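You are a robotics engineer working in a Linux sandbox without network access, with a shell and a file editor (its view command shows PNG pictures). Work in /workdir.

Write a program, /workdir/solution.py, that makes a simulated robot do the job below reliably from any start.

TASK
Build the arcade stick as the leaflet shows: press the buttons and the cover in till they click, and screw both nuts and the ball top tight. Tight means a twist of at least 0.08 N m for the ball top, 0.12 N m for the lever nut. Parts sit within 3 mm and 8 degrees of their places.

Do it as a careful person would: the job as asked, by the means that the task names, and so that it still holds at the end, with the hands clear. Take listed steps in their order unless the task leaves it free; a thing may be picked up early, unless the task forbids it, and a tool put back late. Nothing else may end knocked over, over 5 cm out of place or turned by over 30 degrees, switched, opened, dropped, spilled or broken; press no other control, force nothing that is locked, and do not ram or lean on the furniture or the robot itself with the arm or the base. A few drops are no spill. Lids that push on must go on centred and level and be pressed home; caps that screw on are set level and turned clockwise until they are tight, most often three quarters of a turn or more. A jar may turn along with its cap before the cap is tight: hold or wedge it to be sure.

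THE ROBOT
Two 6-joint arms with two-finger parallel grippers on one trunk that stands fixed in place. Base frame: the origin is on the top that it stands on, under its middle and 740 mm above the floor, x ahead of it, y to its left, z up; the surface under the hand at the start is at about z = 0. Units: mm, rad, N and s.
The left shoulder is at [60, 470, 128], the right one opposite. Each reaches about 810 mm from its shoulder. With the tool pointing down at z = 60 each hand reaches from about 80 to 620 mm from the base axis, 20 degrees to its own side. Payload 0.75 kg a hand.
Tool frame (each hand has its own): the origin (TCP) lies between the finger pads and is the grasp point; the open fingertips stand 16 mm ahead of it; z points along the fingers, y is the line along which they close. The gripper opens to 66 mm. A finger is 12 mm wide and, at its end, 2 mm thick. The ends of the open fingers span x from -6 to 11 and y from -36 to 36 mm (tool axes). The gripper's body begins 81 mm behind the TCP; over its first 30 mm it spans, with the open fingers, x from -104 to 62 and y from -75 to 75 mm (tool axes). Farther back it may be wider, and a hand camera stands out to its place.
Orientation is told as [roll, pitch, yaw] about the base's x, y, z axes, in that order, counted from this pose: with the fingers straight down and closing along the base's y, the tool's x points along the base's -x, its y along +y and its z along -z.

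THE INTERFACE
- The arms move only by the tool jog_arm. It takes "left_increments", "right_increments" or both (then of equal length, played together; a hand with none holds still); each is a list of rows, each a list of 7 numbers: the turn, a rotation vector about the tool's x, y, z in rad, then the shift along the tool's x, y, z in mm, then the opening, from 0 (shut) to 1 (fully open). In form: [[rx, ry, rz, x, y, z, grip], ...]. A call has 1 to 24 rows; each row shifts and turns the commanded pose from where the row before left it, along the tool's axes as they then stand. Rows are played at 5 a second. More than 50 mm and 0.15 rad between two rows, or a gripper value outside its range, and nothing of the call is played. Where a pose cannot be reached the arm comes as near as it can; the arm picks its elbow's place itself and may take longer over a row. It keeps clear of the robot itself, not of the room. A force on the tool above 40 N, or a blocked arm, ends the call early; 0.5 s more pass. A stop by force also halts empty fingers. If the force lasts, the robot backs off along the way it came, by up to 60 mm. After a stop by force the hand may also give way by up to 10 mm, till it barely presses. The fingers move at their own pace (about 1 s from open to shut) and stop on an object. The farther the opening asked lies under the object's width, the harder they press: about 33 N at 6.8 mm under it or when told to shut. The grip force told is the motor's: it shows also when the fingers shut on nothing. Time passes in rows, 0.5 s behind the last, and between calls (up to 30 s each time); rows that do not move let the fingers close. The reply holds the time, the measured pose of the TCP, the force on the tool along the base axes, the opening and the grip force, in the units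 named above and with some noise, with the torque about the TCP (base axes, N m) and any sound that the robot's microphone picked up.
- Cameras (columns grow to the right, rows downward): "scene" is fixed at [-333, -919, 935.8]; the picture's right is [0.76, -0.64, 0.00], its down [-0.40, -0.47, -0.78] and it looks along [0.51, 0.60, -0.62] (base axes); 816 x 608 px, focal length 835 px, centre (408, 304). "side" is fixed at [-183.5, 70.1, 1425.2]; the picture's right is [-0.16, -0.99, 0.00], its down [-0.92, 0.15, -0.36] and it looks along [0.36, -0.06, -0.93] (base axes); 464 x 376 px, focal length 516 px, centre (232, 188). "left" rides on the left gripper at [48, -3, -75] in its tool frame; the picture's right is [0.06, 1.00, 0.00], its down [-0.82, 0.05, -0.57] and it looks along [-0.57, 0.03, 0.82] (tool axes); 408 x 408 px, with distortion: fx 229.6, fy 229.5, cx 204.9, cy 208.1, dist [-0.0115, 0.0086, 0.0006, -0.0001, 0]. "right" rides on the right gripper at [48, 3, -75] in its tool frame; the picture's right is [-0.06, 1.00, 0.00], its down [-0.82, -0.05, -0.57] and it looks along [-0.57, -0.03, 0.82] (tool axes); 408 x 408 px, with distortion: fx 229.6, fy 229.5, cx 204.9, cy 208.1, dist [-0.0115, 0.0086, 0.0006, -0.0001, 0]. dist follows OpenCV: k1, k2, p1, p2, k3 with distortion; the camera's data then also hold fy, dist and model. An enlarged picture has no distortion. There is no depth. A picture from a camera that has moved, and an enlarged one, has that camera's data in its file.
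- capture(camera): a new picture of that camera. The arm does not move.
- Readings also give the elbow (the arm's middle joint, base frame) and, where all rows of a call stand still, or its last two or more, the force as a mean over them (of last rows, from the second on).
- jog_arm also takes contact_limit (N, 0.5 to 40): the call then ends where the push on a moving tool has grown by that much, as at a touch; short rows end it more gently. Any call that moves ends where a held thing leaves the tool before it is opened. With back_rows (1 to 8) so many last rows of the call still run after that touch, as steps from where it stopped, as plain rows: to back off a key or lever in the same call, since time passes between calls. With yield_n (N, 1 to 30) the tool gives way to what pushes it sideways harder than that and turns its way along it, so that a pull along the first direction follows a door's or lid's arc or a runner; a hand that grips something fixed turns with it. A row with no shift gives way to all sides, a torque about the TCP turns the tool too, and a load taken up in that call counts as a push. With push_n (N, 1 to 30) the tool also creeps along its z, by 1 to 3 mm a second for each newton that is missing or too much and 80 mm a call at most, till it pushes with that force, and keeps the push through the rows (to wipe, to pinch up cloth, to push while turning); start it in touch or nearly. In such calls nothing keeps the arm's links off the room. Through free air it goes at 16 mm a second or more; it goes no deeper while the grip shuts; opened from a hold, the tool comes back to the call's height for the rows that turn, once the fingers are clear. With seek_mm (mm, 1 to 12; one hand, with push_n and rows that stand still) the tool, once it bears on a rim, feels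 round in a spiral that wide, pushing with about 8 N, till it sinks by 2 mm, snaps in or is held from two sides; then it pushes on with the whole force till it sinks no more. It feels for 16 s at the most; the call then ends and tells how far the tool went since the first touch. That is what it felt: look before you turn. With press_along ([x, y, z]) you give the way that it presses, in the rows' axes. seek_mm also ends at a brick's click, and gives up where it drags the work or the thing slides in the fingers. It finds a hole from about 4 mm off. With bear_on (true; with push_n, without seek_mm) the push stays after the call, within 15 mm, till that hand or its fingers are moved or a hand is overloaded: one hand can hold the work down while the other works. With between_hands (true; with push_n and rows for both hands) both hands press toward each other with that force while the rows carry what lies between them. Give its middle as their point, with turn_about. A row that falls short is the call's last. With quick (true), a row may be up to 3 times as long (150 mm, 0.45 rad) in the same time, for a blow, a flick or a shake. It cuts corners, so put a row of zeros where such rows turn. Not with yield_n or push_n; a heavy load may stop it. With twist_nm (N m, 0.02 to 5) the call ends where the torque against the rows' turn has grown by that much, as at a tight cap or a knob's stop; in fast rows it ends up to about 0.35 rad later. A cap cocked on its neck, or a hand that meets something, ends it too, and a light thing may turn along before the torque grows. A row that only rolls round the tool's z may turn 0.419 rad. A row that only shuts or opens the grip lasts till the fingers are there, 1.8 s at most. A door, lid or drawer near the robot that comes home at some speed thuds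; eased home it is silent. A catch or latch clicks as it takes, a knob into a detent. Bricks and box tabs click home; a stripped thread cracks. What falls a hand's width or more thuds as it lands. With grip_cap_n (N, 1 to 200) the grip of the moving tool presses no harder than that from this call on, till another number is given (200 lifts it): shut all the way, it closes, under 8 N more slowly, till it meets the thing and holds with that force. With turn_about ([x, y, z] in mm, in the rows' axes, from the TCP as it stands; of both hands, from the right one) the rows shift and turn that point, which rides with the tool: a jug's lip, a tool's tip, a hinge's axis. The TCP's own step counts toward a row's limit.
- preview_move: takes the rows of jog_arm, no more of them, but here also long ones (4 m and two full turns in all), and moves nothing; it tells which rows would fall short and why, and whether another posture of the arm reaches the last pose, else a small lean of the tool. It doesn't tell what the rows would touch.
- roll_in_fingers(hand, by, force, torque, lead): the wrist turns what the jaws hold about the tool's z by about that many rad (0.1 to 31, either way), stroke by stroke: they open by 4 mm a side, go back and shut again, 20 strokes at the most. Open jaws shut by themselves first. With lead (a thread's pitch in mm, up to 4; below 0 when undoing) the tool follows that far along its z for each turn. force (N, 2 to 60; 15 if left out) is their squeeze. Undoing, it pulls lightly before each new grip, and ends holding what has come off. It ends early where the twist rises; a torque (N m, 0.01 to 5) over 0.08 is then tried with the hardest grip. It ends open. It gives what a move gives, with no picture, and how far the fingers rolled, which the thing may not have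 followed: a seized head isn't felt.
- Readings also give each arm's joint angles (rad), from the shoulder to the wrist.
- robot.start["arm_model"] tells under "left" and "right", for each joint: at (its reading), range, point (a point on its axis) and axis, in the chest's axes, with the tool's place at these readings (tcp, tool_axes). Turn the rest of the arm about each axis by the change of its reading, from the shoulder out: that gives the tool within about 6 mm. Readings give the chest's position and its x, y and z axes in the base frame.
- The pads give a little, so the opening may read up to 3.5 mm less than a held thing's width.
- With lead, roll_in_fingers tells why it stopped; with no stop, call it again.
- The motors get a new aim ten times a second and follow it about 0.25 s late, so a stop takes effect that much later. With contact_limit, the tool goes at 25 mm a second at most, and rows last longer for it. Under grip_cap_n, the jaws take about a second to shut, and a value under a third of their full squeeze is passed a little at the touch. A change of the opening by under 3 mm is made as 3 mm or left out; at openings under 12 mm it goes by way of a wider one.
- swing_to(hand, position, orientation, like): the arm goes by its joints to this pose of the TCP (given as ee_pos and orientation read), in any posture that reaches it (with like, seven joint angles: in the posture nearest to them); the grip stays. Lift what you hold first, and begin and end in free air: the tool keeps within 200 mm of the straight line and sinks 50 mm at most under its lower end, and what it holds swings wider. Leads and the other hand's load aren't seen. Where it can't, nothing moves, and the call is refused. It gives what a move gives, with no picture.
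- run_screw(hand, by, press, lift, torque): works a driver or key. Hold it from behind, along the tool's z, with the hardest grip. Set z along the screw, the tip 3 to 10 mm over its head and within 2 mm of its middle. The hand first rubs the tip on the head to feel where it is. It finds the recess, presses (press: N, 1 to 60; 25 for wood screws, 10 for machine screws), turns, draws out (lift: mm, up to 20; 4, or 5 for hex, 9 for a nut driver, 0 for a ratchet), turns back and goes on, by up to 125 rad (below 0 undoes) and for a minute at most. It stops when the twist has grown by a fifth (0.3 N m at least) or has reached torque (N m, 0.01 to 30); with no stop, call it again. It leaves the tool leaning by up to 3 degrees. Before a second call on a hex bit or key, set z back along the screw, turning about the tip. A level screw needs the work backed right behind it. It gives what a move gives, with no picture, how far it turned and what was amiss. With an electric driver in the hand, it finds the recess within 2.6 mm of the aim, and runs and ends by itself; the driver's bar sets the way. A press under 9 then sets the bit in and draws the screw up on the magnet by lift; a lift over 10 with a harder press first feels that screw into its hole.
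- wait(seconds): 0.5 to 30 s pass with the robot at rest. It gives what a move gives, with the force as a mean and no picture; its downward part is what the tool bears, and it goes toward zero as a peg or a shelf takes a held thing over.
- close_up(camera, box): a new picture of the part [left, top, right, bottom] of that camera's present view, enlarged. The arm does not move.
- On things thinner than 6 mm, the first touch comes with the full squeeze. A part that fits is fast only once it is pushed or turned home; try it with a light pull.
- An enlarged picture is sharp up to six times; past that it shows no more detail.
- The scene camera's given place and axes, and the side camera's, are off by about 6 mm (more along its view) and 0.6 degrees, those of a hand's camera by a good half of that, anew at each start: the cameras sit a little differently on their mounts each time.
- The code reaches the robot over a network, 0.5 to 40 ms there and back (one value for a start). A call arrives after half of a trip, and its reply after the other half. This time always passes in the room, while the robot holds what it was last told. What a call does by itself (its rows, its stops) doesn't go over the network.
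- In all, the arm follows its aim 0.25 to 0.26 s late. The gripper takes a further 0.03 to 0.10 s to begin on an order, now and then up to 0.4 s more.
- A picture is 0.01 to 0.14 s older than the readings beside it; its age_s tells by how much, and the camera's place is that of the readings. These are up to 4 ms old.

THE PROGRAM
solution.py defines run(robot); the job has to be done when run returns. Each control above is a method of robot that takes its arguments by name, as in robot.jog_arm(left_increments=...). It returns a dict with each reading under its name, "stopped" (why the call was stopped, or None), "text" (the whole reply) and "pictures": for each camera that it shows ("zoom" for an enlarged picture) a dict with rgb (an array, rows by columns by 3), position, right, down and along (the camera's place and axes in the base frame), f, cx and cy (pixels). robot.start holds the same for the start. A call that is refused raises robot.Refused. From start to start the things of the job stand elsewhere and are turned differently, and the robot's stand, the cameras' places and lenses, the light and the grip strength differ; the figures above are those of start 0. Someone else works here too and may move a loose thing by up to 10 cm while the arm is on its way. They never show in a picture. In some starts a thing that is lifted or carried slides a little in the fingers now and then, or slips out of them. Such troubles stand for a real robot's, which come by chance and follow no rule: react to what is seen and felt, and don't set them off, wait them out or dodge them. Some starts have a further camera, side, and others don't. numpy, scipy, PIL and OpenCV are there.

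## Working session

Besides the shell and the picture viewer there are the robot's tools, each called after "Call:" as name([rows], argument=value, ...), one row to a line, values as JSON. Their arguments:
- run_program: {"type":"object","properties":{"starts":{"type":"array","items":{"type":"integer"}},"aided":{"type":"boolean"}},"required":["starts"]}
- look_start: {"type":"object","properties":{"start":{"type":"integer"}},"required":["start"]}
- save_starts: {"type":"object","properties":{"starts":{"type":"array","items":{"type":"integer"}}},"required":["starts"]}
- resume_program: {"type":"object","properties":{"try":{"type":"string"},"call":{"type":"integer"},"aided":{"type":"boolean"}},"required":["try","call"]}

Start 0 reads:
clock: 0.0
left_ee_pos: [346.0, 77.1, 229.4]
left_orientation: [0.01, 0.007, -0.001]
left_force: [-0.2, 0.5, 0.5]
left_wrist_torque: [0.02, -0.03, -0.01]
left_width: 66.1
left_finger_force: 0.1
left_joint angles: [0.942, 0.501, 0.0, 0.846, 0.0, 1.808, 0.939]
left_elbow: [175.0, 310.9, 363.0]
right_ee_pos: [356.1, -219.5, 230.6]
right_orientation: [-0.007, 0.008, 0.002]
right_force: [0.0, 0.3, 0.7]
right_wrist_torque: [-0.01, 0.01, -0.01]
right_width: 66.1
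right_finger_force: 0.0
right_joint angles: [0.702, 0.103, 0.0, 1.433, 0.0, 1.618, 0.7]
right_elbow: [129.0, -412.0, 420.1]
chest position: [-0.0, 0.1, 127.8]
chest axes: [[1.0, 0.0, 0.0], [0.0, 1.0, 0.0], [0.0, 0.0, 1.0]]
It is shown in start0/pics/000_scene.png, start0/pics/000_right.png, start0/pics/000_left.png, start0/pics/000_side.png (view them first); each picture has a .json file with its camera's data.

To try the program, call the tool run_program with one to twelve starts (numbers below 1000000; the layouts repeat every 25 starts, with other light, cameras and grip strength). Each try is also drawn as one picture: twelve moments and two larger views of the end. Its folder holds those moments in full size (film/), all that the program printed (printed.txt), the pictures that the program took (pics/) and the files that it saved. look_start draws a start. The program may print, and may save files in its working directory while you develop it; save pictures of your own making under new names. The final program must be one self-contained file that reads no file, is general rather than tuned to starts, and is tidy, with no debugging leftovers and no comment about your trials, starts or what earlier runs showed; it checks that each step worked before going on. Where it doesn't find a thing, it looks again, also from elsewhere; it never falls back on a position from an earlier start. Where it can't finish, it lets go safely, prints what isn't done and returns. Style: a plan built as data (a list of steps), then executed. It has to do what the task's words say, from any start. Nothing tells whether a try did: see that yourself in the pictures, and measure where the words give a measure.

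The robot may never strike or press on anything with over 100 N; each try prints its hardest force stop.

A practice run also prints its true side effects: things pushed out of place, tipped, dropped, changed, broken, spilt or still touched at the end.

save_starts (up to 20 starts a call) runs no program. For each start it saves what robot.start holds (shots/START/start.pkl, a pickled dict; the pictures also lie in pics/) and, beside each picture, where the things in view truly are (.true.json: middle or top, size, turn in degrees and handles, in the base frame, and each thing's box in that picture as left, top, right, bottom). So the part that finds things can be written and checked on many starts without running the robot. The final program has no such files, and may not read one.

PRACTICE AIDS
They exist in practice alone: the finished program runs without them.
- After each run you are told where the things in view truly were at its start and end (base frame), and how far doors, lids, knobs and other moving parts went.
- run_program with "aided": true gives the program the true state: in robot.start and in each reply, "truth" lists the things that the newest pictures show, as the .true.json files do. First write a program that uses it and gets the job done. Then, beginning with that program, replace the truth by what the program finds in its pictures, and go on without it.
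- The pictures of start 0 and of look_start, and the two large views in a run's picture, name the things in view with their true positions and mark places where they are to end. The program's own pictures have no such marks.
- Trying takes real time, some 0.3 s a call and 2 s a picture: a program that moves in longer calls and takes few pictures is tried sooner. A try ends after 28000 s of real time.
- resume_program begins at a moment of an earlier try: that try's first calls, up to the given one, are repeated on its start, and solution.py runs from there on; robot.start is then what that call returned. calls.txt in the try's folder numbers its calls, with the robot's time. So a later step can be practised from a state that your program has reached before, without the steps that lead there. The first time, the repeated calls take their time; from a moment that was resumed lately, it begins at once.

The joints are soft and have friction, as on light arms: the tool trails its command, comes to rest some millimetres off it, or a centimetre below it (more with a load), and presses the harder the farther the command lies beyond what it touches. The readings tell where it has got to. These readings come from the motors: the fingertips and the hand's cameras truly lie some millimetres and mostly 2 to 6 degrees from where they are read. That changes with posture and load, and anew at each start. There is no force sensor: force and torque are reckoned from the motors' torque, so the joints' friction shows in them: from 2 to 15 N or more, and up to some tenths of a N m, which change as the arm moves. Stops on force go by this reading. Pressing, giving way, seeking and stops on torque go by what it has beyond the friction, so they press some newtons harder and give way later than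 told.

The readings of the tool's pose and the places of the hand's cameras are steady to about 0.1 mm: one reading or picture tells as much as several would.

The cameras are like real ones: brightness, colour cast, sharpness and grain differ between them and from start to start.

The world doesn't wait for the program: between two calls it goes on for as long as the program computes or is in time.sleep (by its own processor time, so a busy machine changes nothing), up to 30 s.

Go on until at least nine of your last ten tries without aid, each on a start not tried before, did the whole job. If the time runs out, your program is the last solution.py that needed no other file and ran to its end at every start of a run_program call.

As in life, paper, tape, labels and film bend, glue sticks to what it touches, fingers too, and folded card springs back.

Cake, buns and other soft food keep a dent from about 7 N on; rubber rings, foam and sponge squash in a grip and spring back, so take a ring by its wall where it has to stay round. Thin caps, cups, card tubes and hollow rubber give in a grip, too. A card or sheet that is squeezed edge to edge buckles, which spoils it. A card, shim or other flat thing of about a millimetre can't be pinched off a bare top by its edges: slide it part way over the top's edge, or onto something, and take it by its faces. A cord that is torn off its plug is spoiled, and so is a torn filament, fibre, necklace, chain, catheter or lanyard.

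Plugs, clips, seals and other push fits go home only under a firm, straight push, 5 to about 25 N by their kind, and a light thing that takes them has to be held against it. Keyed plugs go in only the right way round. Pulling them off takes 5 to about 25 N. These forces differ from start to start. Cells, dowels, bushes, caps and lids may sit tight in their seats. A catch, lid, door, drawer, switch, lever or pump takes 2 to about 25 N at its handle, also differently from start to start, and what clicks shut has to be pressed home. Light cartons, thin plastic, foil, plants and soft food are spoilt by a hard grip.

```bash
cd /workdir; ls -laR . | head -50; cat start0/pics/*.json; nproc; free -g; python3 -V; pip list 2>/dev/null
```

```text
.:
total 16
drwxr-xr-x  4 agent agent 4096 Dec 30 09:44 .
drwxr-xr-x 22 root  root  4096 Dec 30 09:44 ..
drwxr-xr-x  2 agent agent 4096 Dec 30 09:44 pics
drwxr-xr-x  3 agent agent 4096 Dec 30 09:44 start0

./pics:
total 8
drwxr-xr-x 2 agent agent 4096 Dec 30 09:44 .
drwxr-xr-x 4 agent agent 4096 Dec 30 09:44 ..

./start0:
total 12
drwxr-xr-x 3 agent agent 4096 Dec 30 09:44 .
drwxr-xr-x 4 agent agent 4096 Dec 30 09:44 ..
drwxr-xr-x 2 agent agent 4096 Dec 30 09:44 pics

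./start0/pics:
total 1500
drwxr-xr-x 2 agent agent   4096 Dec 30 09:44 .
drwxr-xr-x 3 agent agent   4096 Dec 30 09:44 ..
-rw-r--r-- 1 agent agent    273 Jan  1  1970 000_left.json
-rw-r--r-- 1 agent agent 226435 Jan  1  1970 000_left.png
-rw-r--r-- 1 agent agent    276 Jan  1  1970 000_right.json
-rw-r--r-- 1 agent agent 239719 Jan  1  1970 000_right.png
-rw-r--r-- 1 agent agent    197 Jan  1  1970 000_scene.json
-rw-r--r-- 1 agent agent 719989 Jan  1  1970 000_scene.png
-rw-r--r-- 1 agent agent    196 Jan  1  1970 000_side.json
-rw-r--r-- 1 agent agent 317352 Jan  1  1970 000_side.png
{"position": [298.8, 73.4, 304.9], "right": [-0.0573, 0.9983, 0.0133], "down": [0.8213, 0.0396, 0.5691], "along": [0.5675, 0.0436, -0.8221], "f": 229.6, "cx": 204.9, "cy": 208.1, "fy": 229.5, "dist": [-0.0115, 0.0086, 0.0006, -0.0001, 0], "model": "radial", "age_s": 0.095}{"position": [309.3, -216.3, 304.5], "right": [0.0588, 0.9983, -0.0056], "down": [0.8223, -0.0453, 0.5673], "along": [0.5661, -0.038, -0.8235], "f": 229.6, "cx": 204.9, "cy": 208.1, "fy": 229.5, "dist": [-0.0115, 0.0086, 0.0006, -0.0001, 0], "model": "radial", "age_s": 0.092}{"position": [-333.0, -919.0, 935.8], "right": [0.7648, -0.6443, 0.0], "down": [-0.3998, -0.4745, -0.7842], "along": [0.5053, 0.5998, -0.6205], "f": 835.2, "cx": 408.0, "cy": 304.0, "age_s": 0.116}{"position": [-183.5, 70.1, 1425.2], "right": [-0.1636, -0.9865, 0.0], "down": [-0.9186, 0.1523, -0.3646], "along": [0.3597, -0.0596, -0.9312], "f": 516.5, "cx": 232.0, "cy": 188.0, "age_s": 0.12}2
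               total        used        free      shared  buff/cache   available
Mem:               3           0           3           0           0           3
Swap:              0           0           0
Python 3.13.15
```

View /workdir/start0/pics/000_scene.png

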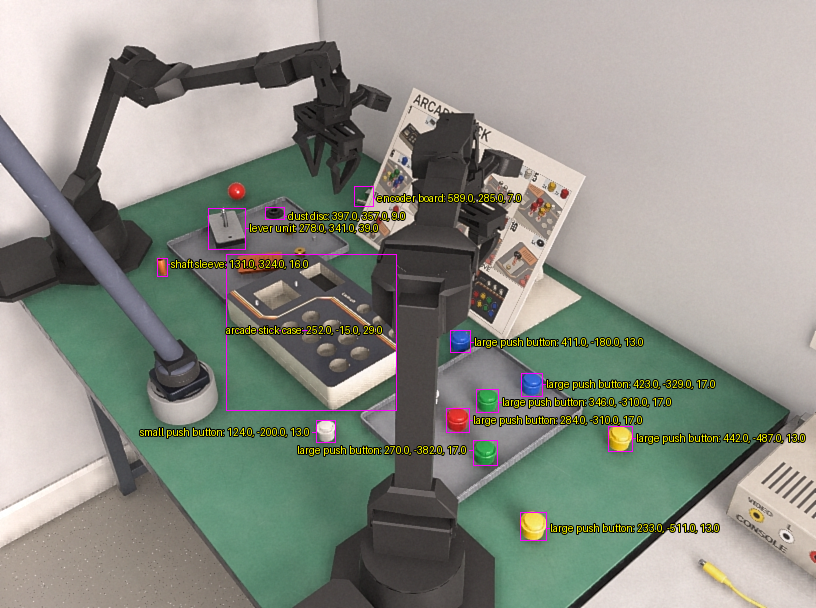

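View /workdir/start0/pics/000_right.png

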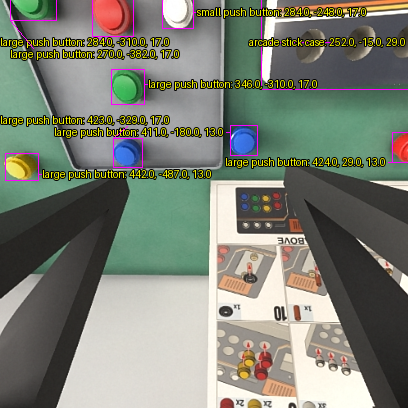

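View /workdir/start0/pics/000_left.png

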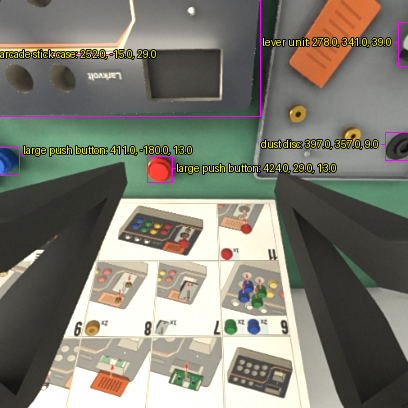

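View /workdir/start0/pics/000_side.png

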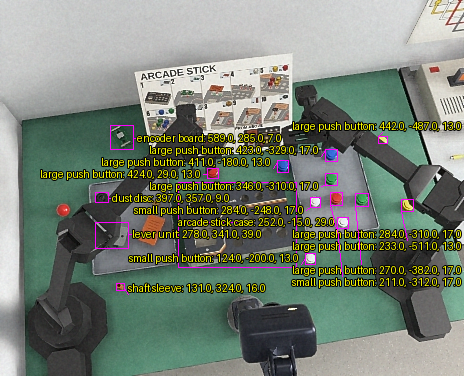

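Call:
save_starts(starts=[0,1,2,3,4,5,6,7,8,9,10,11,12,13,14,15,16,17,18,19])

```text
shots/0: start.pkl, pics/000_scene.true.json, pics/000_right.true.json, pics/000_left.true.json, pics/000_side.true.json
shots/1: start.pkl, pics/000_scene.true.json, pics/000_right.true.json, pics/000_left.true.json, pics/000_side.true.json
shots/2: start.pkl, pics/000_scene.true.json, pics/000_right.true.json, pics/000_left.true.json, pics/000_side.true.json
shots/3: start.pkl, pics/000_scene.true.json, pics/000_right.true.json, pics/000_left.true.json, pics/000_side.true.json
shots/4: start.pkl, pics/000_scene.true.json, pics/000_right.true.json, pics/000_left.true.json, pics/000_side.true.json
shots/5: start.pkl, pics/000_scene.true.json, pics/000_right.true.json, pics/000_left.true.json, pics/000_side.true.json
shots/6: start.pkl, pics/000_scene.true.json, pics/000_right.true.json, pics/000_left.true.json, pics/000_side.true.json
shots/7: start.pkl, pics/000_scene.true.json, pics/000_right.true.json, pics/000_left.true.json, pics/000_side.true.json
shots/8: start.pkl, pics/000_scene.true.json, pics/000_right.true.json, pics/000_left.true.json, pics/000_side.true.json
shots/9: start.pkl, pics/000_scene.true.json, pics/000_right.true.json, pics/000_left.true.json, pics/000_side.true.json
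shots/10: start.pkl, pics/000_scene.true.json, pics/000_right.true.json, pics/000_left.true.json, pics/000_side.true.json
shots/11: start.pkl, pics/000_scene.true.json, pics/000_right.true.json, pics/000_left.true.json, pics/000_side.true.json
shots/12: start.pkl, pics/000_scene.true.json, pics/000_right.true.json, pics/000_left.true.json, pics/000_side.true.json
shots/13: start.pkl, pics/000_scene.true.json, pics/000_right.true.json, pics/000_left.true.json, pics/000_side.true.json
shots/14: start.pkl, pics/000_scene.true.json, pics/000_right.true.json, pics/000_left.true.json, pics/000_side.true.json
shots/15: start.pkl, pics/000_scene.true.json, pics/000_right.true.json, pics/000_left.true.json, pics/000_side.true.json
shots/16: start.pkl, pics/000_scene.true.json, pics/000_right.true.json, pics/000_left.true.json, pics/000_side.true.json
shots/17: start.pkl, pics/000_scene.true.json, pics/000_right.true.json, pics/000_left.true.json, pics/000_side.true.json
shots/18: start.pkl, pics/000_scene.true.json, pics/000_right.true.json, pics/000_left.true.json, pics/000_side.true.json
shots/19: start.pkl, pics/000_scene.true.json, pics/000_right.true.json, pics/000_left.true.json, pics/000_side.true.json
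```

```bash
cd /workdir; ls shots shots/0 shots/0/pics; cat shots/0/pics/*true.json; python3 -c "
import numpy, scipy, cv2, PIL; print(numpy.__version__, scipy.__version__, cv2.__version__, PIL.__version__)"; which gcc g++ cc; python3 -c "import torch" ; python3 -c "import matplotlib"; python3 -c "import sklearn"; python3 -c "import numba"
```

```text
shots:
0
1
10
11
12
13
14
15
16
17
18
19
2
3
4
5
6
7
8
9

shots/0:
pics
start.pkl

shots/0/pics:
000_left.json
000_left.png
000_left.true.json
000_right.json
000_right.png
000_right.true.json
000_scene.json
000_scene.png
000_scene.true.json
000_side.json
000_side.png
000_side.true.json
{"time_s": 0.0, "things": [{"name": "arcade stick case", "centre": [252.0, -15.0, 29.0], "size": [300.0, 190.0, 58.0], "yaw": -89.0, "tilt": 0, "foot_top_z": [0.0, 58.0], "box": [-7, -3, 260, 116]}, {"name": "lever unit", "centre": [278.0, 341.0, 39.0], "size": [56.0, 102.0, 69.0], "yaw": -19.0, "tilt": 0, "foot_top_z": [4.0, 74.0], "box": [398, 22, 416, 66]}, {"name": "shaft sleeve", "centre": [131.0, 324.0, 16.0], "size": [12.0, 12.0, 32.0], "yaw": 77.0, "tilt": 0, "foot_top_z": [0.0, 32.0]}, {"name": "dust disc", "centre": [397.0, 357.0, 9.0], "size": [35.0, 35.0, 9.0], "yaw": 13.0, "tilt": 0, "foot_top_z": [4.0, 13.0], "box": [385, 132, 415, 160]}, {"name": "encoder board", "centre": [589.0, 285.0, 7.0], "size": [74.0, 42.0, 14.0], "yaw": 24.0, "tilt": 0, "foot_top_z": [0.0, 15.0]}, {"name": "large push button", "centre": [284.0, -310.0, 17.0], "size": [33.0, 33.0, 26.0], "yaw": -90.0, "tilt": 0, "foot_top_z": [4.0, 30.0]}, {"name": "large push button", "centre": [424.0, 29.0, 13.0], "size": [33.0, 33.0, 26.0], "yaw": -159.0, "tilt": 0, "foot_top_z": [0.0, 26.0], "box": [147, 156, 172, 182]}, {"name": "large push button", "centre": [233.0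, -511.0, 13.0], "size": [33.0, 33.0, 26.0], "yaw": -64.0, "tilt": 0, "foot_top_z": [0.0, 26.0]}, {"name": "large push button", "centre": [442.0, -487.0, 13.0], "size": [33.0, 33.0, 26.0], "yaw": -73.0, "tilt": 0, "foot_top_z": [0.0, 26.0]}, {"name": "large push button", "centre": [270.0, -382.0, 17.0], "size": [33.0, 33.0, 26.0], "yaw": -151.0, "tilt": 0, "foot_top_z": [4.0, 30.0]}, {"name": "large push button", "centre": [346.0, -310.0, 17.0], "size": [33.0, 33.0, 26.0], "yaw": -90.0, "tilt": 0, "foot_top_z": [4.0, 30.0]}, {"name": "large push button", "centre": [411.0, -180.0, 13.0], "size": [33.0, 33.0, 26.0], "yaw": -135.0, "tilt": 0, "foot_top_z": [0.0, 26.0], "box": [-5, 147, 19, 175]}, {"name": "large push button", "centre": [423.0, -329.0, 17.0], "size": [33.0, 33.0, 26.0], "yaw": 91.0, "tilt": 0, "foot_top_z": [4.0, 30.0]}, {"name": "small push button", "centre": [124.0, -200.0, 13.0], "size": [27.0, 27.0, 26.0], "yaw": 149.0, "tilt": 0, "foot_top_z": [0.0, 26.0]}, {"name": "small push button", "centre": [284.0, -248.0, 17.0], "size": [27.0, 27.0, 26.0], "yaw": -90.0, "tilt": 0, "foot_top_z": [4.0, 30.0]}, {"name": "small push button", "centre": [211.0, -312.0, 17.0], "size": [27.0, 27.0, 26.0], "yaw": -130.0, "tilt": 0, "foot_top_z": [4.0, 30.0]}]}{"time_s": 0.0, "things": [{"name": "arcade stick case", "centre": [252.0, -15.0, 29.0], "size": [300.0, 190.0, 58.0], "yaw": -89.0, "tilt": 0, "foot_top_z": [0.0, 58.0], "box": [261, -3, 416, 89]}, {"name": "lever unit", "centre": [278.0, 341.0, 39.0], "size": [56.0, 102.0, 69.0], "yaw": -19.0, "tilt": 0, "foot_top_z": [4.0, 74.0]}, {"name": "shaft sleeve", "centre": [131.0, 324.0, 16.0], "size": [12.0, 12.0, 32.0], "yaw": 77.0, "tilt": 0, "foot_top_z": [0.0, 32.0]}, {"name": "dust disc", "centre": [397.0, 357.0, 9.0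], "size": [35.0, 35.0, 9.0], "yaw": 13.0, "tilt": 0, "foot_top_z": [4.0, 13.0]}, {"name": "encoder board", "centre": [589.0, 285.0, 7.0], "size": [74.0, 42.0, 14.0], "yaw": 24.0, "tilt": 0, "foot_top_z": [0.0, 15.0]}, {"name": "large push button", "centre": [284.0, -310.0, 17.0], "size": [33.0, 33.0, 26.0], "yaw": -90.0, "tilt": 0, "foot_top_z": [4.0, 30.0], "box": [92, -1, 133, 36]}, {"name": "large push button", "centre": [424.0, 29.0, 13.0], "size": [33.0, 33.0, 26.0], "yaw": -159.0, "tilt": 0, "foot_top_z": [0.0, 26.0], "box": [392, 132, 415, 162]}, {"name": "large push button", "centre": [233.0, -511.0, 13.0], "size": [33.0, 33.0, 26.0], "yaw": -64.0, "tilt": 0, "foot_top_z": [0.0, 26.0]}, {"name": "large push button", "centre": [442.0, -487.0, 13.0], "size": [33.0, 33.0, 26.0], "yaw": -73.0, "tilt": 0, "foot_top_z": [0.0, 26.0], "box": [5, 153, 38, 180]}, {"name": "large push button", "centre": [270.0, -382.0, 17.0], "size": [33.0, 33.0, 26.0], "yaw": -151.0, "tilt": 0, "foot_top_z": [4.0, 30.0], "box": [10, -3, 56, 20]}, {"name": "large push button", "centre": [346.0, -310.0, 17.0], "size": [33.0, 33.0, 26.0], "yaw": -90.0, "tilt": 0, "foot_top_z": [4.0, 30.0], "box": [111, 69, 144, 104]}, {"name": "large push button", "centre": [411.0, -180.0, 13.0], "size": [33.0, 33.0, 26.0], "yaw": -135.0, "tilt": 0, "foot_top_z": [0.0, 26.0], "box": [230, 125, 257, 155]}, {"name": "large push button", "centre": [423.0, -329.0, 17.0], "size": [33.0, 33.0, 26.0], "yaw": 91.0, "tilt": 0, "foot_top_z": [4.0, 30.0], "box": [113, 138, 142, 167]}, {"name": "small push button", "centre": [124.0, -200.0, 13.0], "size": [27.0, 27.0, 26.0], "yaw": 149.0, "tilt": 0, "foot_top_z": [0.0, 26.0]}, {"name": "small push button", "centre": [284.0, -248.0, 17.0], "size": [27.0, 27.0, 26.0], "yaw":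 -90.0, "tilt": 0, "foot_top_z": [4.0, 30.0], "box": [162, -1, 193, 28]}, {"name": "small push button", "centre": [211.0, -312.0, 17.0], "size": [27.0, 27.0, 26.0], "yaw": -130.0, "tilt": 0, "foot_top_z": [4.0, 30.0]}]}{"time_s": 0.0, "things": [{"name": "arcade stick case", "centre": [252.0, -15.0, 29.0], "size": [300.0, 190.0, 58.0], "yaw": -89.0, "tilt": 0, "foot_top_z": [0.0, 58.0], "box": [226, 254, 396, 410]}, {"name": "lever unit", "centre": [278.0, 341.0, 39.0], "size": [56.0, 102.0, 69.0], "yaw": -19.0, "tilt": 0, "foot_top_z": [4.0, 74.0], "box": [208, 208, 245, 249]}, {"name": "shaft sleeve", "centre": [131.0, 324.0, 16.0], "size": [12.0, 12.0, 32.0], "yaw": 77.0, "tilt": 0, "foot_top_z": [0.0, 32.0], "box": [157, 258, 167, 276]}, {"name": "dust disc", "centre": [397.0, 357.0, 9.0], "size": [35.0, 35.0, 9.0], "yaw": 13.0, "tilt": 0, "foot_top_z": [4.0, 13.0], "box": [265, 207, 284, 219]}, {"name": "encoder board", "centre": [589.0, 285.0, 7.0], "size": [74.0, 42.0, 14.0], "yaw": 24.0, "tilt": 0, "foot_top_z": [0.0, 15.0], "box": [354, 186, 373, 206]}, {"name": "large push button", "centre": [284.0, -310.0, 17.0], "size": [33.0, 33.0, 26.0], "yaw": -90.0, "tilt": 0, "foot_top_z": [4.0, 30.0], "box": [446, 408, 469, 432]}, {"name": "large push button", "centre": [424.0, 29.0, 13.0], "size": [33.0, 33.0, 26.0], "yaw": -159.0, "tilt": 0, "foot_top_z": [0.0, 26.0]}, {"name": "large push button", "centre": [233.0, -511.0, 13.0], "size": [33.0, 33.0, 26.0], "yaw": -64.0, "tilt": 0, "foot_top_z": [0.0, 26.0], "box": [520, 512, 546, 540]}, {"name": "large push button", "centre": [442.0, -487.0, 13.0], "size": [33.0, 33.0, 26.0], "yaw": -73.0, "tilt": 0, "foot_top_z": [0.0, 26.0], "box": [608, 426, 632, 451]}, {"name": "large push button", "centre": [270.0, -382.0, 17.0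], "size": [33.0, 33.0, 26.0], "yaw": -151.0, "tilt": 0, "foot_top_z": [4.0, 30.0], "box": [473, 440, 497, 465]}, {"name": "large push button", "centre": [346.0, -310.0, 17.0], "size": [33.0, 33.0, 26.0], "yaw": -90.0, "tilt": 0, "foot_top_z": [4.0, 30.0], "box": [476, 389, 498, 412]}, {"name": "large push button", "centre": [411.0, -180.0, 13.0], "size": [33.0, 33.0, 26.0], "yaw": -135.0, "tilt": 0, "foot_top_z": [0.0, 26.0], "box": [450, 330, 470, 352]}, {"name": "large push button", "centre": [423.0, -329.0, 17.0], "size": [33.0, 33.0, 26.0], "yaw": 91.0, "tilt": 0, "foot_top_z": [4.0, 30.0], "box": [521, 373, 542, 396]}, {"name": "small push button", "centre": [124.0, -200.0, 13.0], "size": [27.0, 27.0, 26.0], "yaw": 149.0, "tilt": 0, "foot_top_z": [0.0, 26.0], "box": [316, 420, 335, 442]}, {"name": "small push button", "centre": [284.0, -248.0, 17.0], "size": [27.0, 27.0, 26.0], "yaw": -90.0, "tilt": 0, "foot_top_z": [4.0, 30.0]}, {"name": "small push button", "centre": [211.0, -312.0, 17.0], "size": [27.0, 27.0, 26.0], "yaw": -130.0, "tilt": 0, "foot_top_z": [4.0, 30.0]}]}{"time_s": 0.0, "things": [{"name": "arcade stick case", "centre": [252.0, -15.0, 29.0], "size": [300.0, 190.0, 58.0], "yaw": -89.0, "tilt": 0, "foot_top_z": [0.0, 58.0], "box": [178, 182, 296, 267]}, {"name": "lever unit", "centre": [278.0, 341.0, 39.0], "size": [56.0, 102.0, 69.0], "yaw": -19.0, "tilt": 0, "foot_top_z": [4.0, 74.0], "box": [95, 222, 128, 248]}, {"name": "shaft sleeve", "centre": [131.0, 324.0, 16.0], "size": [12.0, 12.0, 32.0], "yaw": 77.0, "tilt": 0, "foot_top_z": [0.0, 32.0], "box": [116, 283, 124, 290]}, {"name": "dust disc", "centre": [397.0, 357.0, 9.0], "size": [35.0, 35.0, 9.0], "yaw": 13.0, "tilt": 0, "foot_top_z": [4.0, 13.0], "box": [95, 192, 108, 202]}, {"name": "encoder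 board", "centre": [589.0, 285.0, 7.0], "size": [74.0, 42.0, 14.0], "yaw": 24.0, "tilt": 0, "foot_top_z": [0.0, 15.0], "box": [110, 125, 133, 149]}, {"name": "large push button", "centre": [284.0, -310.0, 17.0], "size": [33.0, 33.0, 26.0], "yaw": -90.0, "tilt": 0, "foot_top_z": [4.0, 30.0], "box": [330, 192, 342, 205]}, {"name": "large push button", "centre": [424.0, 29.0, 13.0], "size": [33.0, 33.0, 26.0], "yaw": -159.0, "tilt": 0, "foot_top_z": [0.0, 26.0], "box": [207, 168, 218, 178]}, {"name": "large push button", "centre": [233.0, -511.0, 13.0], "size": [33.0, 33.0, 26.0], "yaw": -64.0, "tilt": 0, "foot_top_z": [0.0, 26.0], "box": [401, 199, 413, 211]}, {"name": "large push button", "centre": [442.0, -487.0, 13.0], "size": [33.0, 33.0, 26.0], "yaw": -73.0, "tilt": 0, "foot_top_z": [0.0, 26.0], "box": [378, 136, 387, 143]}, {"name": "large push button", "centre": [270.0, -382.0, 17.0], "size": [33.0, 33.0, 26.0], "yaw": -151.0, "tilt": 0, "foot_top_z": [4.0, 30.0], "box": [355, 193, 368, 206]}, {"name": "large push button", "centre": [346.0, -310.0, 17.0], "size": [33.0, 33.0, 26.0], "yaw": -90.0, "tilt": 0, "foot_top_z": [4.0, 30.0], "box": [325, 173, 337, 185]}, {"name": "large push button", "centre": [411.0, -180.0, 13.0], "size": [33.0, 33.0, 26.0], "yaw": -135.0, "tilt": 0, "foot_top_z": [0.0, 26.0], "box": [277, 160, 288, 172]}, {"name": "large push button", "centre": [423.0, -329.0, 17.0], "size": [33.0, 33.0, 26.0], "yaw": 91.0, "tilt": 0, "foot_top_z": [4.0, 30.0], "box": [325, 149, 337, 161]}, {"name": "small push button", "centre": [124.0, -200.0, 13.0], "size": [27.0, 27.0, 26.0], "yaw": 149.0, "tilt": 0, "foot_top_z": [0.0, 26.0], "box": [305, 253, 315, 264]}, {"name": "small push button", "centre": [284.0, -248.0, 17.0], "size": [27.0, 27.0, 26.0], "yaw":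 -90.0, "tilt": 0, "foot_top_z": [4.0, 30.0], "box": [310, 197, 320, 207]}, {"name": "small push button", "centre": [211.0, -312.0, 17.0], "size": [27.0, 27.0, 26.0], "yaw": -130.0, "tilt": 0, "foot_top_z": [4.0, 30.0], "box": [337, 217, 348, 228]}]}2.3.5 1.16.1 4.12.0 12.3.0which: no gcc in (/usr/local/sbin:/usr/local/bin:/usr/sbin:/usr/bin:/sbin:/bin)
which: no g++ in (/usr/local/sbin:/usr/local/bin:/usr/sbin:/usr/bin:/sbin:/bin)
which: no cc in (/usr/local/sbin:/usr/local/bin:/usr/sbin:/usr/bin:/sbin:/bin)
Traceback (most recent call last):
  File "<string>", line 1, in <module>
    import torch
ModuleNotFoundError: No module named 'torch'
Traceback (most recent call last):
  File "<string>", line 1, in <module>
    import matplotlib
ModuleNotFoundError: No module named 'matplotlib'
Traceback (most recent call last):
  File "<string>", line 1, in <module>
    import sklearn
ModuleNotFoundError: No module named 'sklearn'
Traceback (most recent call last):
  File "<string>", line 1, in <module>
    import numba
ModuleNotFoundError: No module named 'numba'
```

Call:
save_starts(starts=[20,21,22,23,24,25,26,27,28,29,30,31,32,33,34,35,36,37,38,39])

```text
shots/20: start.pkl, pics/000_scene.true.json, pics/000_right.true.json, pics/000_left.true.json, pics/000_side.true.json
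shots/21: start.pkl, pics/000_scene.true.json, pics/000_right.true.json, pics/000_left.true.json, pics/000_side.true.json
shots/22: start.pkl, pics/000_scene.true.json, pics/000_right.true.json, pics/000_left.true.json, pics/000_side.true.json
shots/23: start.pkl, pics/000_scene.true.json, pics/000_right.true.json, pics/000_left.true.json, pics/000_side.true.json
shots/24: start.pkl, pics/000_scene.true.json, pics/000_right.true.json, pics/000_left.true.json, pics/000_side.true.json
shots/25: start.pkl, pics/000_scene.true.json, pics/000_right.true.json, pics/000_left.true.json, pics/000_side.true.json
shots/26: start.pkl, pics/000_scene.true.json, pics/000_right.true.json, pics/000_left.true.json, pics/000_side.true.json
shots/27: start.pkl, pics/000_scene.true.json, pics/000_right.true.json, pics/000_left.true.json, pics/000_side.true.json
shots/28: start.pkl, pics/000_scene.true.json, pics/000_right.true.json, pics/000_left.true.json, pics/000_side.true.json
shots/29: start.pkl, pics/000_scene.true.json, pics/000_right.true.json, pics/000_left.true.json, pics/000_side.true.json
shots/30: start.pkl, pics/000_scene.true.json, pics/000_right.true.json, pics/000_left.true.json, pics/000_side.true.json
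shots/31: start.pkl, pics/000_scene.true.json, pics/000_right.true.json, pics/000_left.true.json, pics/000_side.true.json
shots/32: start.pkl, pics/000_scene.true.json, pics/000_right.true.json, pics/000_left.true.json, pics/000_side.true.json
shots/33: start.pkl, pics/000_scene.true.json, pics/000_right.true.json, pics/000_left.true.json, pics/000_side.true.json
shots/34: start.pkl, pics/000_scene.true.json, pics/000_right.true.json, pics/000_left.true.json, pics/000_side.true.json
shots/35: start.pkl, pics/000_scene.true.json, pics/000_right.true.json, pics/000_left.true.json, pics/000_side.true.json
shots/36: start.pkl, pics/000_scene.true.json, pics/000_right.true.json, pics/000_left.true.json, pics/000_side.true.json
shots/37: start.pkl, pics/000_scene.true.json, pics/000_right.true.json, pics/000_left.true.json, pics/000_side.true.json
shots/38: start.pkl, pics/000_scene.true.json, pics/000_right.true.json, pics/000_left.true.json, pics/000_side.true.json
shots/39: start.pkl, pics/000_scene.true.json, pics/000_right.true.json, pics/000_left.true.json, pics/000_side.true.json
```

```bash
cd /workdir; mkdir -p dev v; python3 -c "
import pickle,pprint
s=pickle.load(open('shots/0/start.pkl','rb'))
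for k,v in s.items():
    if k=='pictures':
        for c,p in v.items(): print(c,{a:(b.shape if a=='rgb' else b) for a,b in p.items()})
    else: print(k,repr(v))
"
python3 -c "
import cv2,numpy as np
for g in range(5):
    ims=[cv2.imread(f'shots/{i}/pics/000_scene.png') for i in range(g*4,g*4+4)]
    print([i.shape for i in ims])
    ims=[cv2.resize(i,(816,608)) for i in ims]
    cv2.imwrite(f'v/sc{g}.png',np.vstack([np.hstack(ims[:2]),np.hstack(ims[2:])]))
"
```

```text
stopped None
text 'clock: 0.0\nleft_ee_pos: [346.0, 77.1, 229.4]\nleft_orientation: [0.01, 0.007, -0.001]\nleft_force: [-0.2, 0.5, 0.5]\nleft_wrist_torque: [0.02, -0.03, -0.01]\nleft_width: 66.1\nleft_finger_force: 0.1\nleft_joint angles: [0.942, 0.501, 0.0, 0.846, 0.0, 1.808, 0.939]\nleft_elbow: [175.0, 310.9, 363.0]\nright_ee_pos: [356.1, -219.5, 230.6]\nright_orientation: [-0.007, 0.008, 0.002]\nright_force: [0.0, 0.3, 0.7]\nright_wrist_torque: [-0.01, 0.01, -0.01]\nright_width: 66.1\nright_finger_force: 0.0\nright_joint angles: [0.702, 0.103, 0.0, 1.433, 0.0, 1.618, 0.7]\nright_elbow: [129.0, -412.0, 420.1]\nchest position: [-0.0, 0.1, 127.8]\nchest axes: [[1.0, 0.0, 0.0], [0.0, 1.0, 0.0], [0.0, 0.0, 1.0]]'
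clock 0.0
left_ee_pos [346.0, 77.1, 229.4]
left_orientation [0.01, 0.007, -0.001]
left_force [-0.2, 0.5, 0.5]
left_wrist_torque [0.02, -0.03, -0.01]
left_width 66.1
left_finger_force 0.1
left_joint angles [0.942, 0.501, 0.0, 0.846, 0.0, 1.808, 0.939]
left_elbow [175.0, 310.9, 363.0]
right_ee_pos [356.1, -219.5, 230.6]
right_orientation [-0.007, 0.008, 0.002]
right_force [0.0, 0.3, 0.7]
right_wrist_torque [-0.01, 0.01, -0.01]
right_width 66.1
right_finger_force 0.0
right_joint angles [0.702, 0.103, 0.0, 1.433, 0.0, 1.618, 0.7]
right_elbow [129.0, -412.0, 420.1]
chest position [-0.0, 0.1, 127.8]
chest axes [[1.0, 0.0, 0.0], [0.0, 1.0, 0.0], [0.0, 0.0, 1.0]]
scene {'position': array([-333. , -919. ,  935.8]), 'right': array([ 0.7648, -0.6443,  0.    ]), 'down': array([-0.3998, -0.4745, -0.7842]), 'along': array([ 0.5053,  0.5998, -0.6205]), 'f': 835.2, 'cx': 408.0, 'cy': 304.0, 'age_s': 0.116, 'rgb': (608, 816, 3)}
right {'position': array([ 309.3, -216.3,  304.5]), 'right': array([ 0.0588,  0.9983, -0.0056]), 'down': array([ 0.8223, -0.0453,  0.5673]), 'along': array([ 0.5661, -0.038 , -0.8235]), 'f': 229.6, 'cx': 204.9, 'cy': 208.1, 'fy': 229.5, 'dist': array([-0.0115,  0.0086,  0.0006, -0.0001,  0.    ]), 'model': 'radial', 'age_s': 0.092, 'rgb': (408, 408, 3)}
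left {'position': array([298.8,  73.4, 304.9]), 'right': array([-0.0573,  0.9983,  0.0133]), 'down': array([0.8213, 0.0396, 0.5691]), 'along': array([ 0.5675,  0.0436, -0.8221]), 'f': 229.6, 'cx': 204.9, 'cy': 208.1, 'fy': 229.5, 'dist': array([-0.0115,  0.0086,  0.0006, -0.0001,  0.    ]), 'model': 'radial', 'age_s': 0.095, 'rgb': (408, 408, 3)}
side {'position': array([-183.5,   70.1, 1425.2]), 'right': array([-0.1636, -0.9865,  0.    ]), 'down': array([-0.9186,  0.1523, -0.3646]), 'along': array([ 0.3597, -0.0596, -0.9312]), 'f': 516.5, 'cx': 232.0, 'cy': 188.0, 'age_s': 0.12, 'rgb': (376, 464, 3)}
arm_model {'left': {'at': [0.94161, 0.50056, 0.00017, 0.84666, 0.00052, 1.80816, 0.93899], 'range': [[-3.05433, 3.05433], [-1.81514, 1.22173], [0.0, 0.0], [0.03491, 3.10669], [-3.05433, 3.05433], [-1.8326, 2.19911], [-3.05433, 3.05433]], 'point': [[60.0, 470.0, -48.0], [60.0, 470.0, 0.0], [60.0, 470.0, 0.0], [175.5, 311.4, 234.7], [290.2, 153.7, 279.0], [347.6, 74.8, 301.2], [346.7, 76.0, 196.5]], 'axis': [[0.0, 0.0, -1.0], [0.8086, 0.5884, 0.0], [0.0, 0.0, 0.0], [0.8086, 0.5884, 0.0], [-0.5738, 0.7884, -0.2218], [0.8086, 0.5883, -0.0006], [0.0085, -0.0107, 0.9999]], 'slides': [False, False, False, False, False, False, False], 'tcp': [346.0, 77.0, 101.5], 'tool_axes': [[-1.0, 0.0019, 0.0077], [0.002, 0.9999, 0.0107], [-0.0077, 0.0107, -0.9999]]}, 'right': {'at': [0.70197, 0.10385, 0.0, 1.43292, 0.0007, 1.61722, 0.69988], 'range': [[-3.05433, 3.05433], [-1.81514, 1.22173], [0.0, 0.0], [0.03491, 3.10669], [-3.05433, 3.05433], [-1.8326, 2.19911], [-3.05433, 3.05433]], 'point': [[60.0, -470.0, -48.0], [60.0, -470.0, 0.0], [60.0, -470.0, 0.0], [129.0, -411.7, 292.3], [281.6, -282.6, 299.1], [357.9, -218.1, 302.5], [356.9, -218.8, 197.7]], 'axis': [[0.0, 0.0, 1.0], [-0.6457, 0.7636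, 0.0], [0.0, 0.0, 0.0], [-0.6457, 0.7636, 0.0], [0.7631, 0.6454, 0.0341], [-0.6458, 0.7635, 0.0008], [-0.0099, -0.0074, -0.9999]], 'slides': [False, False, False, False, False, False, False], 'tcp': [356.0, -219.5, 102.7], 'tool_axes': [[-1.0, -0.0013, 0.0092], [-0.0014, 1.0, -0.0074], [-0.0091, -0.0074, -0.9999]]}}
[(608, 816, 3), (608, 816, 3), (608, 816, 3), (608, 816, 3)]
[(608, 816, 3), (608, 816, 3), (608, 816, 3), (608, 816, 3)]
[(608, 816, 3), (608, 816, 3), (608, 816, 3), (608, 816, 3)]
[(608, 816, 3), (608, 816, 3), (608, 816, 3), (608, 816, 3)]
[(608, 816, 3), (608, 816, 3), (608, 816, 3), (608, 816, 3)]
```

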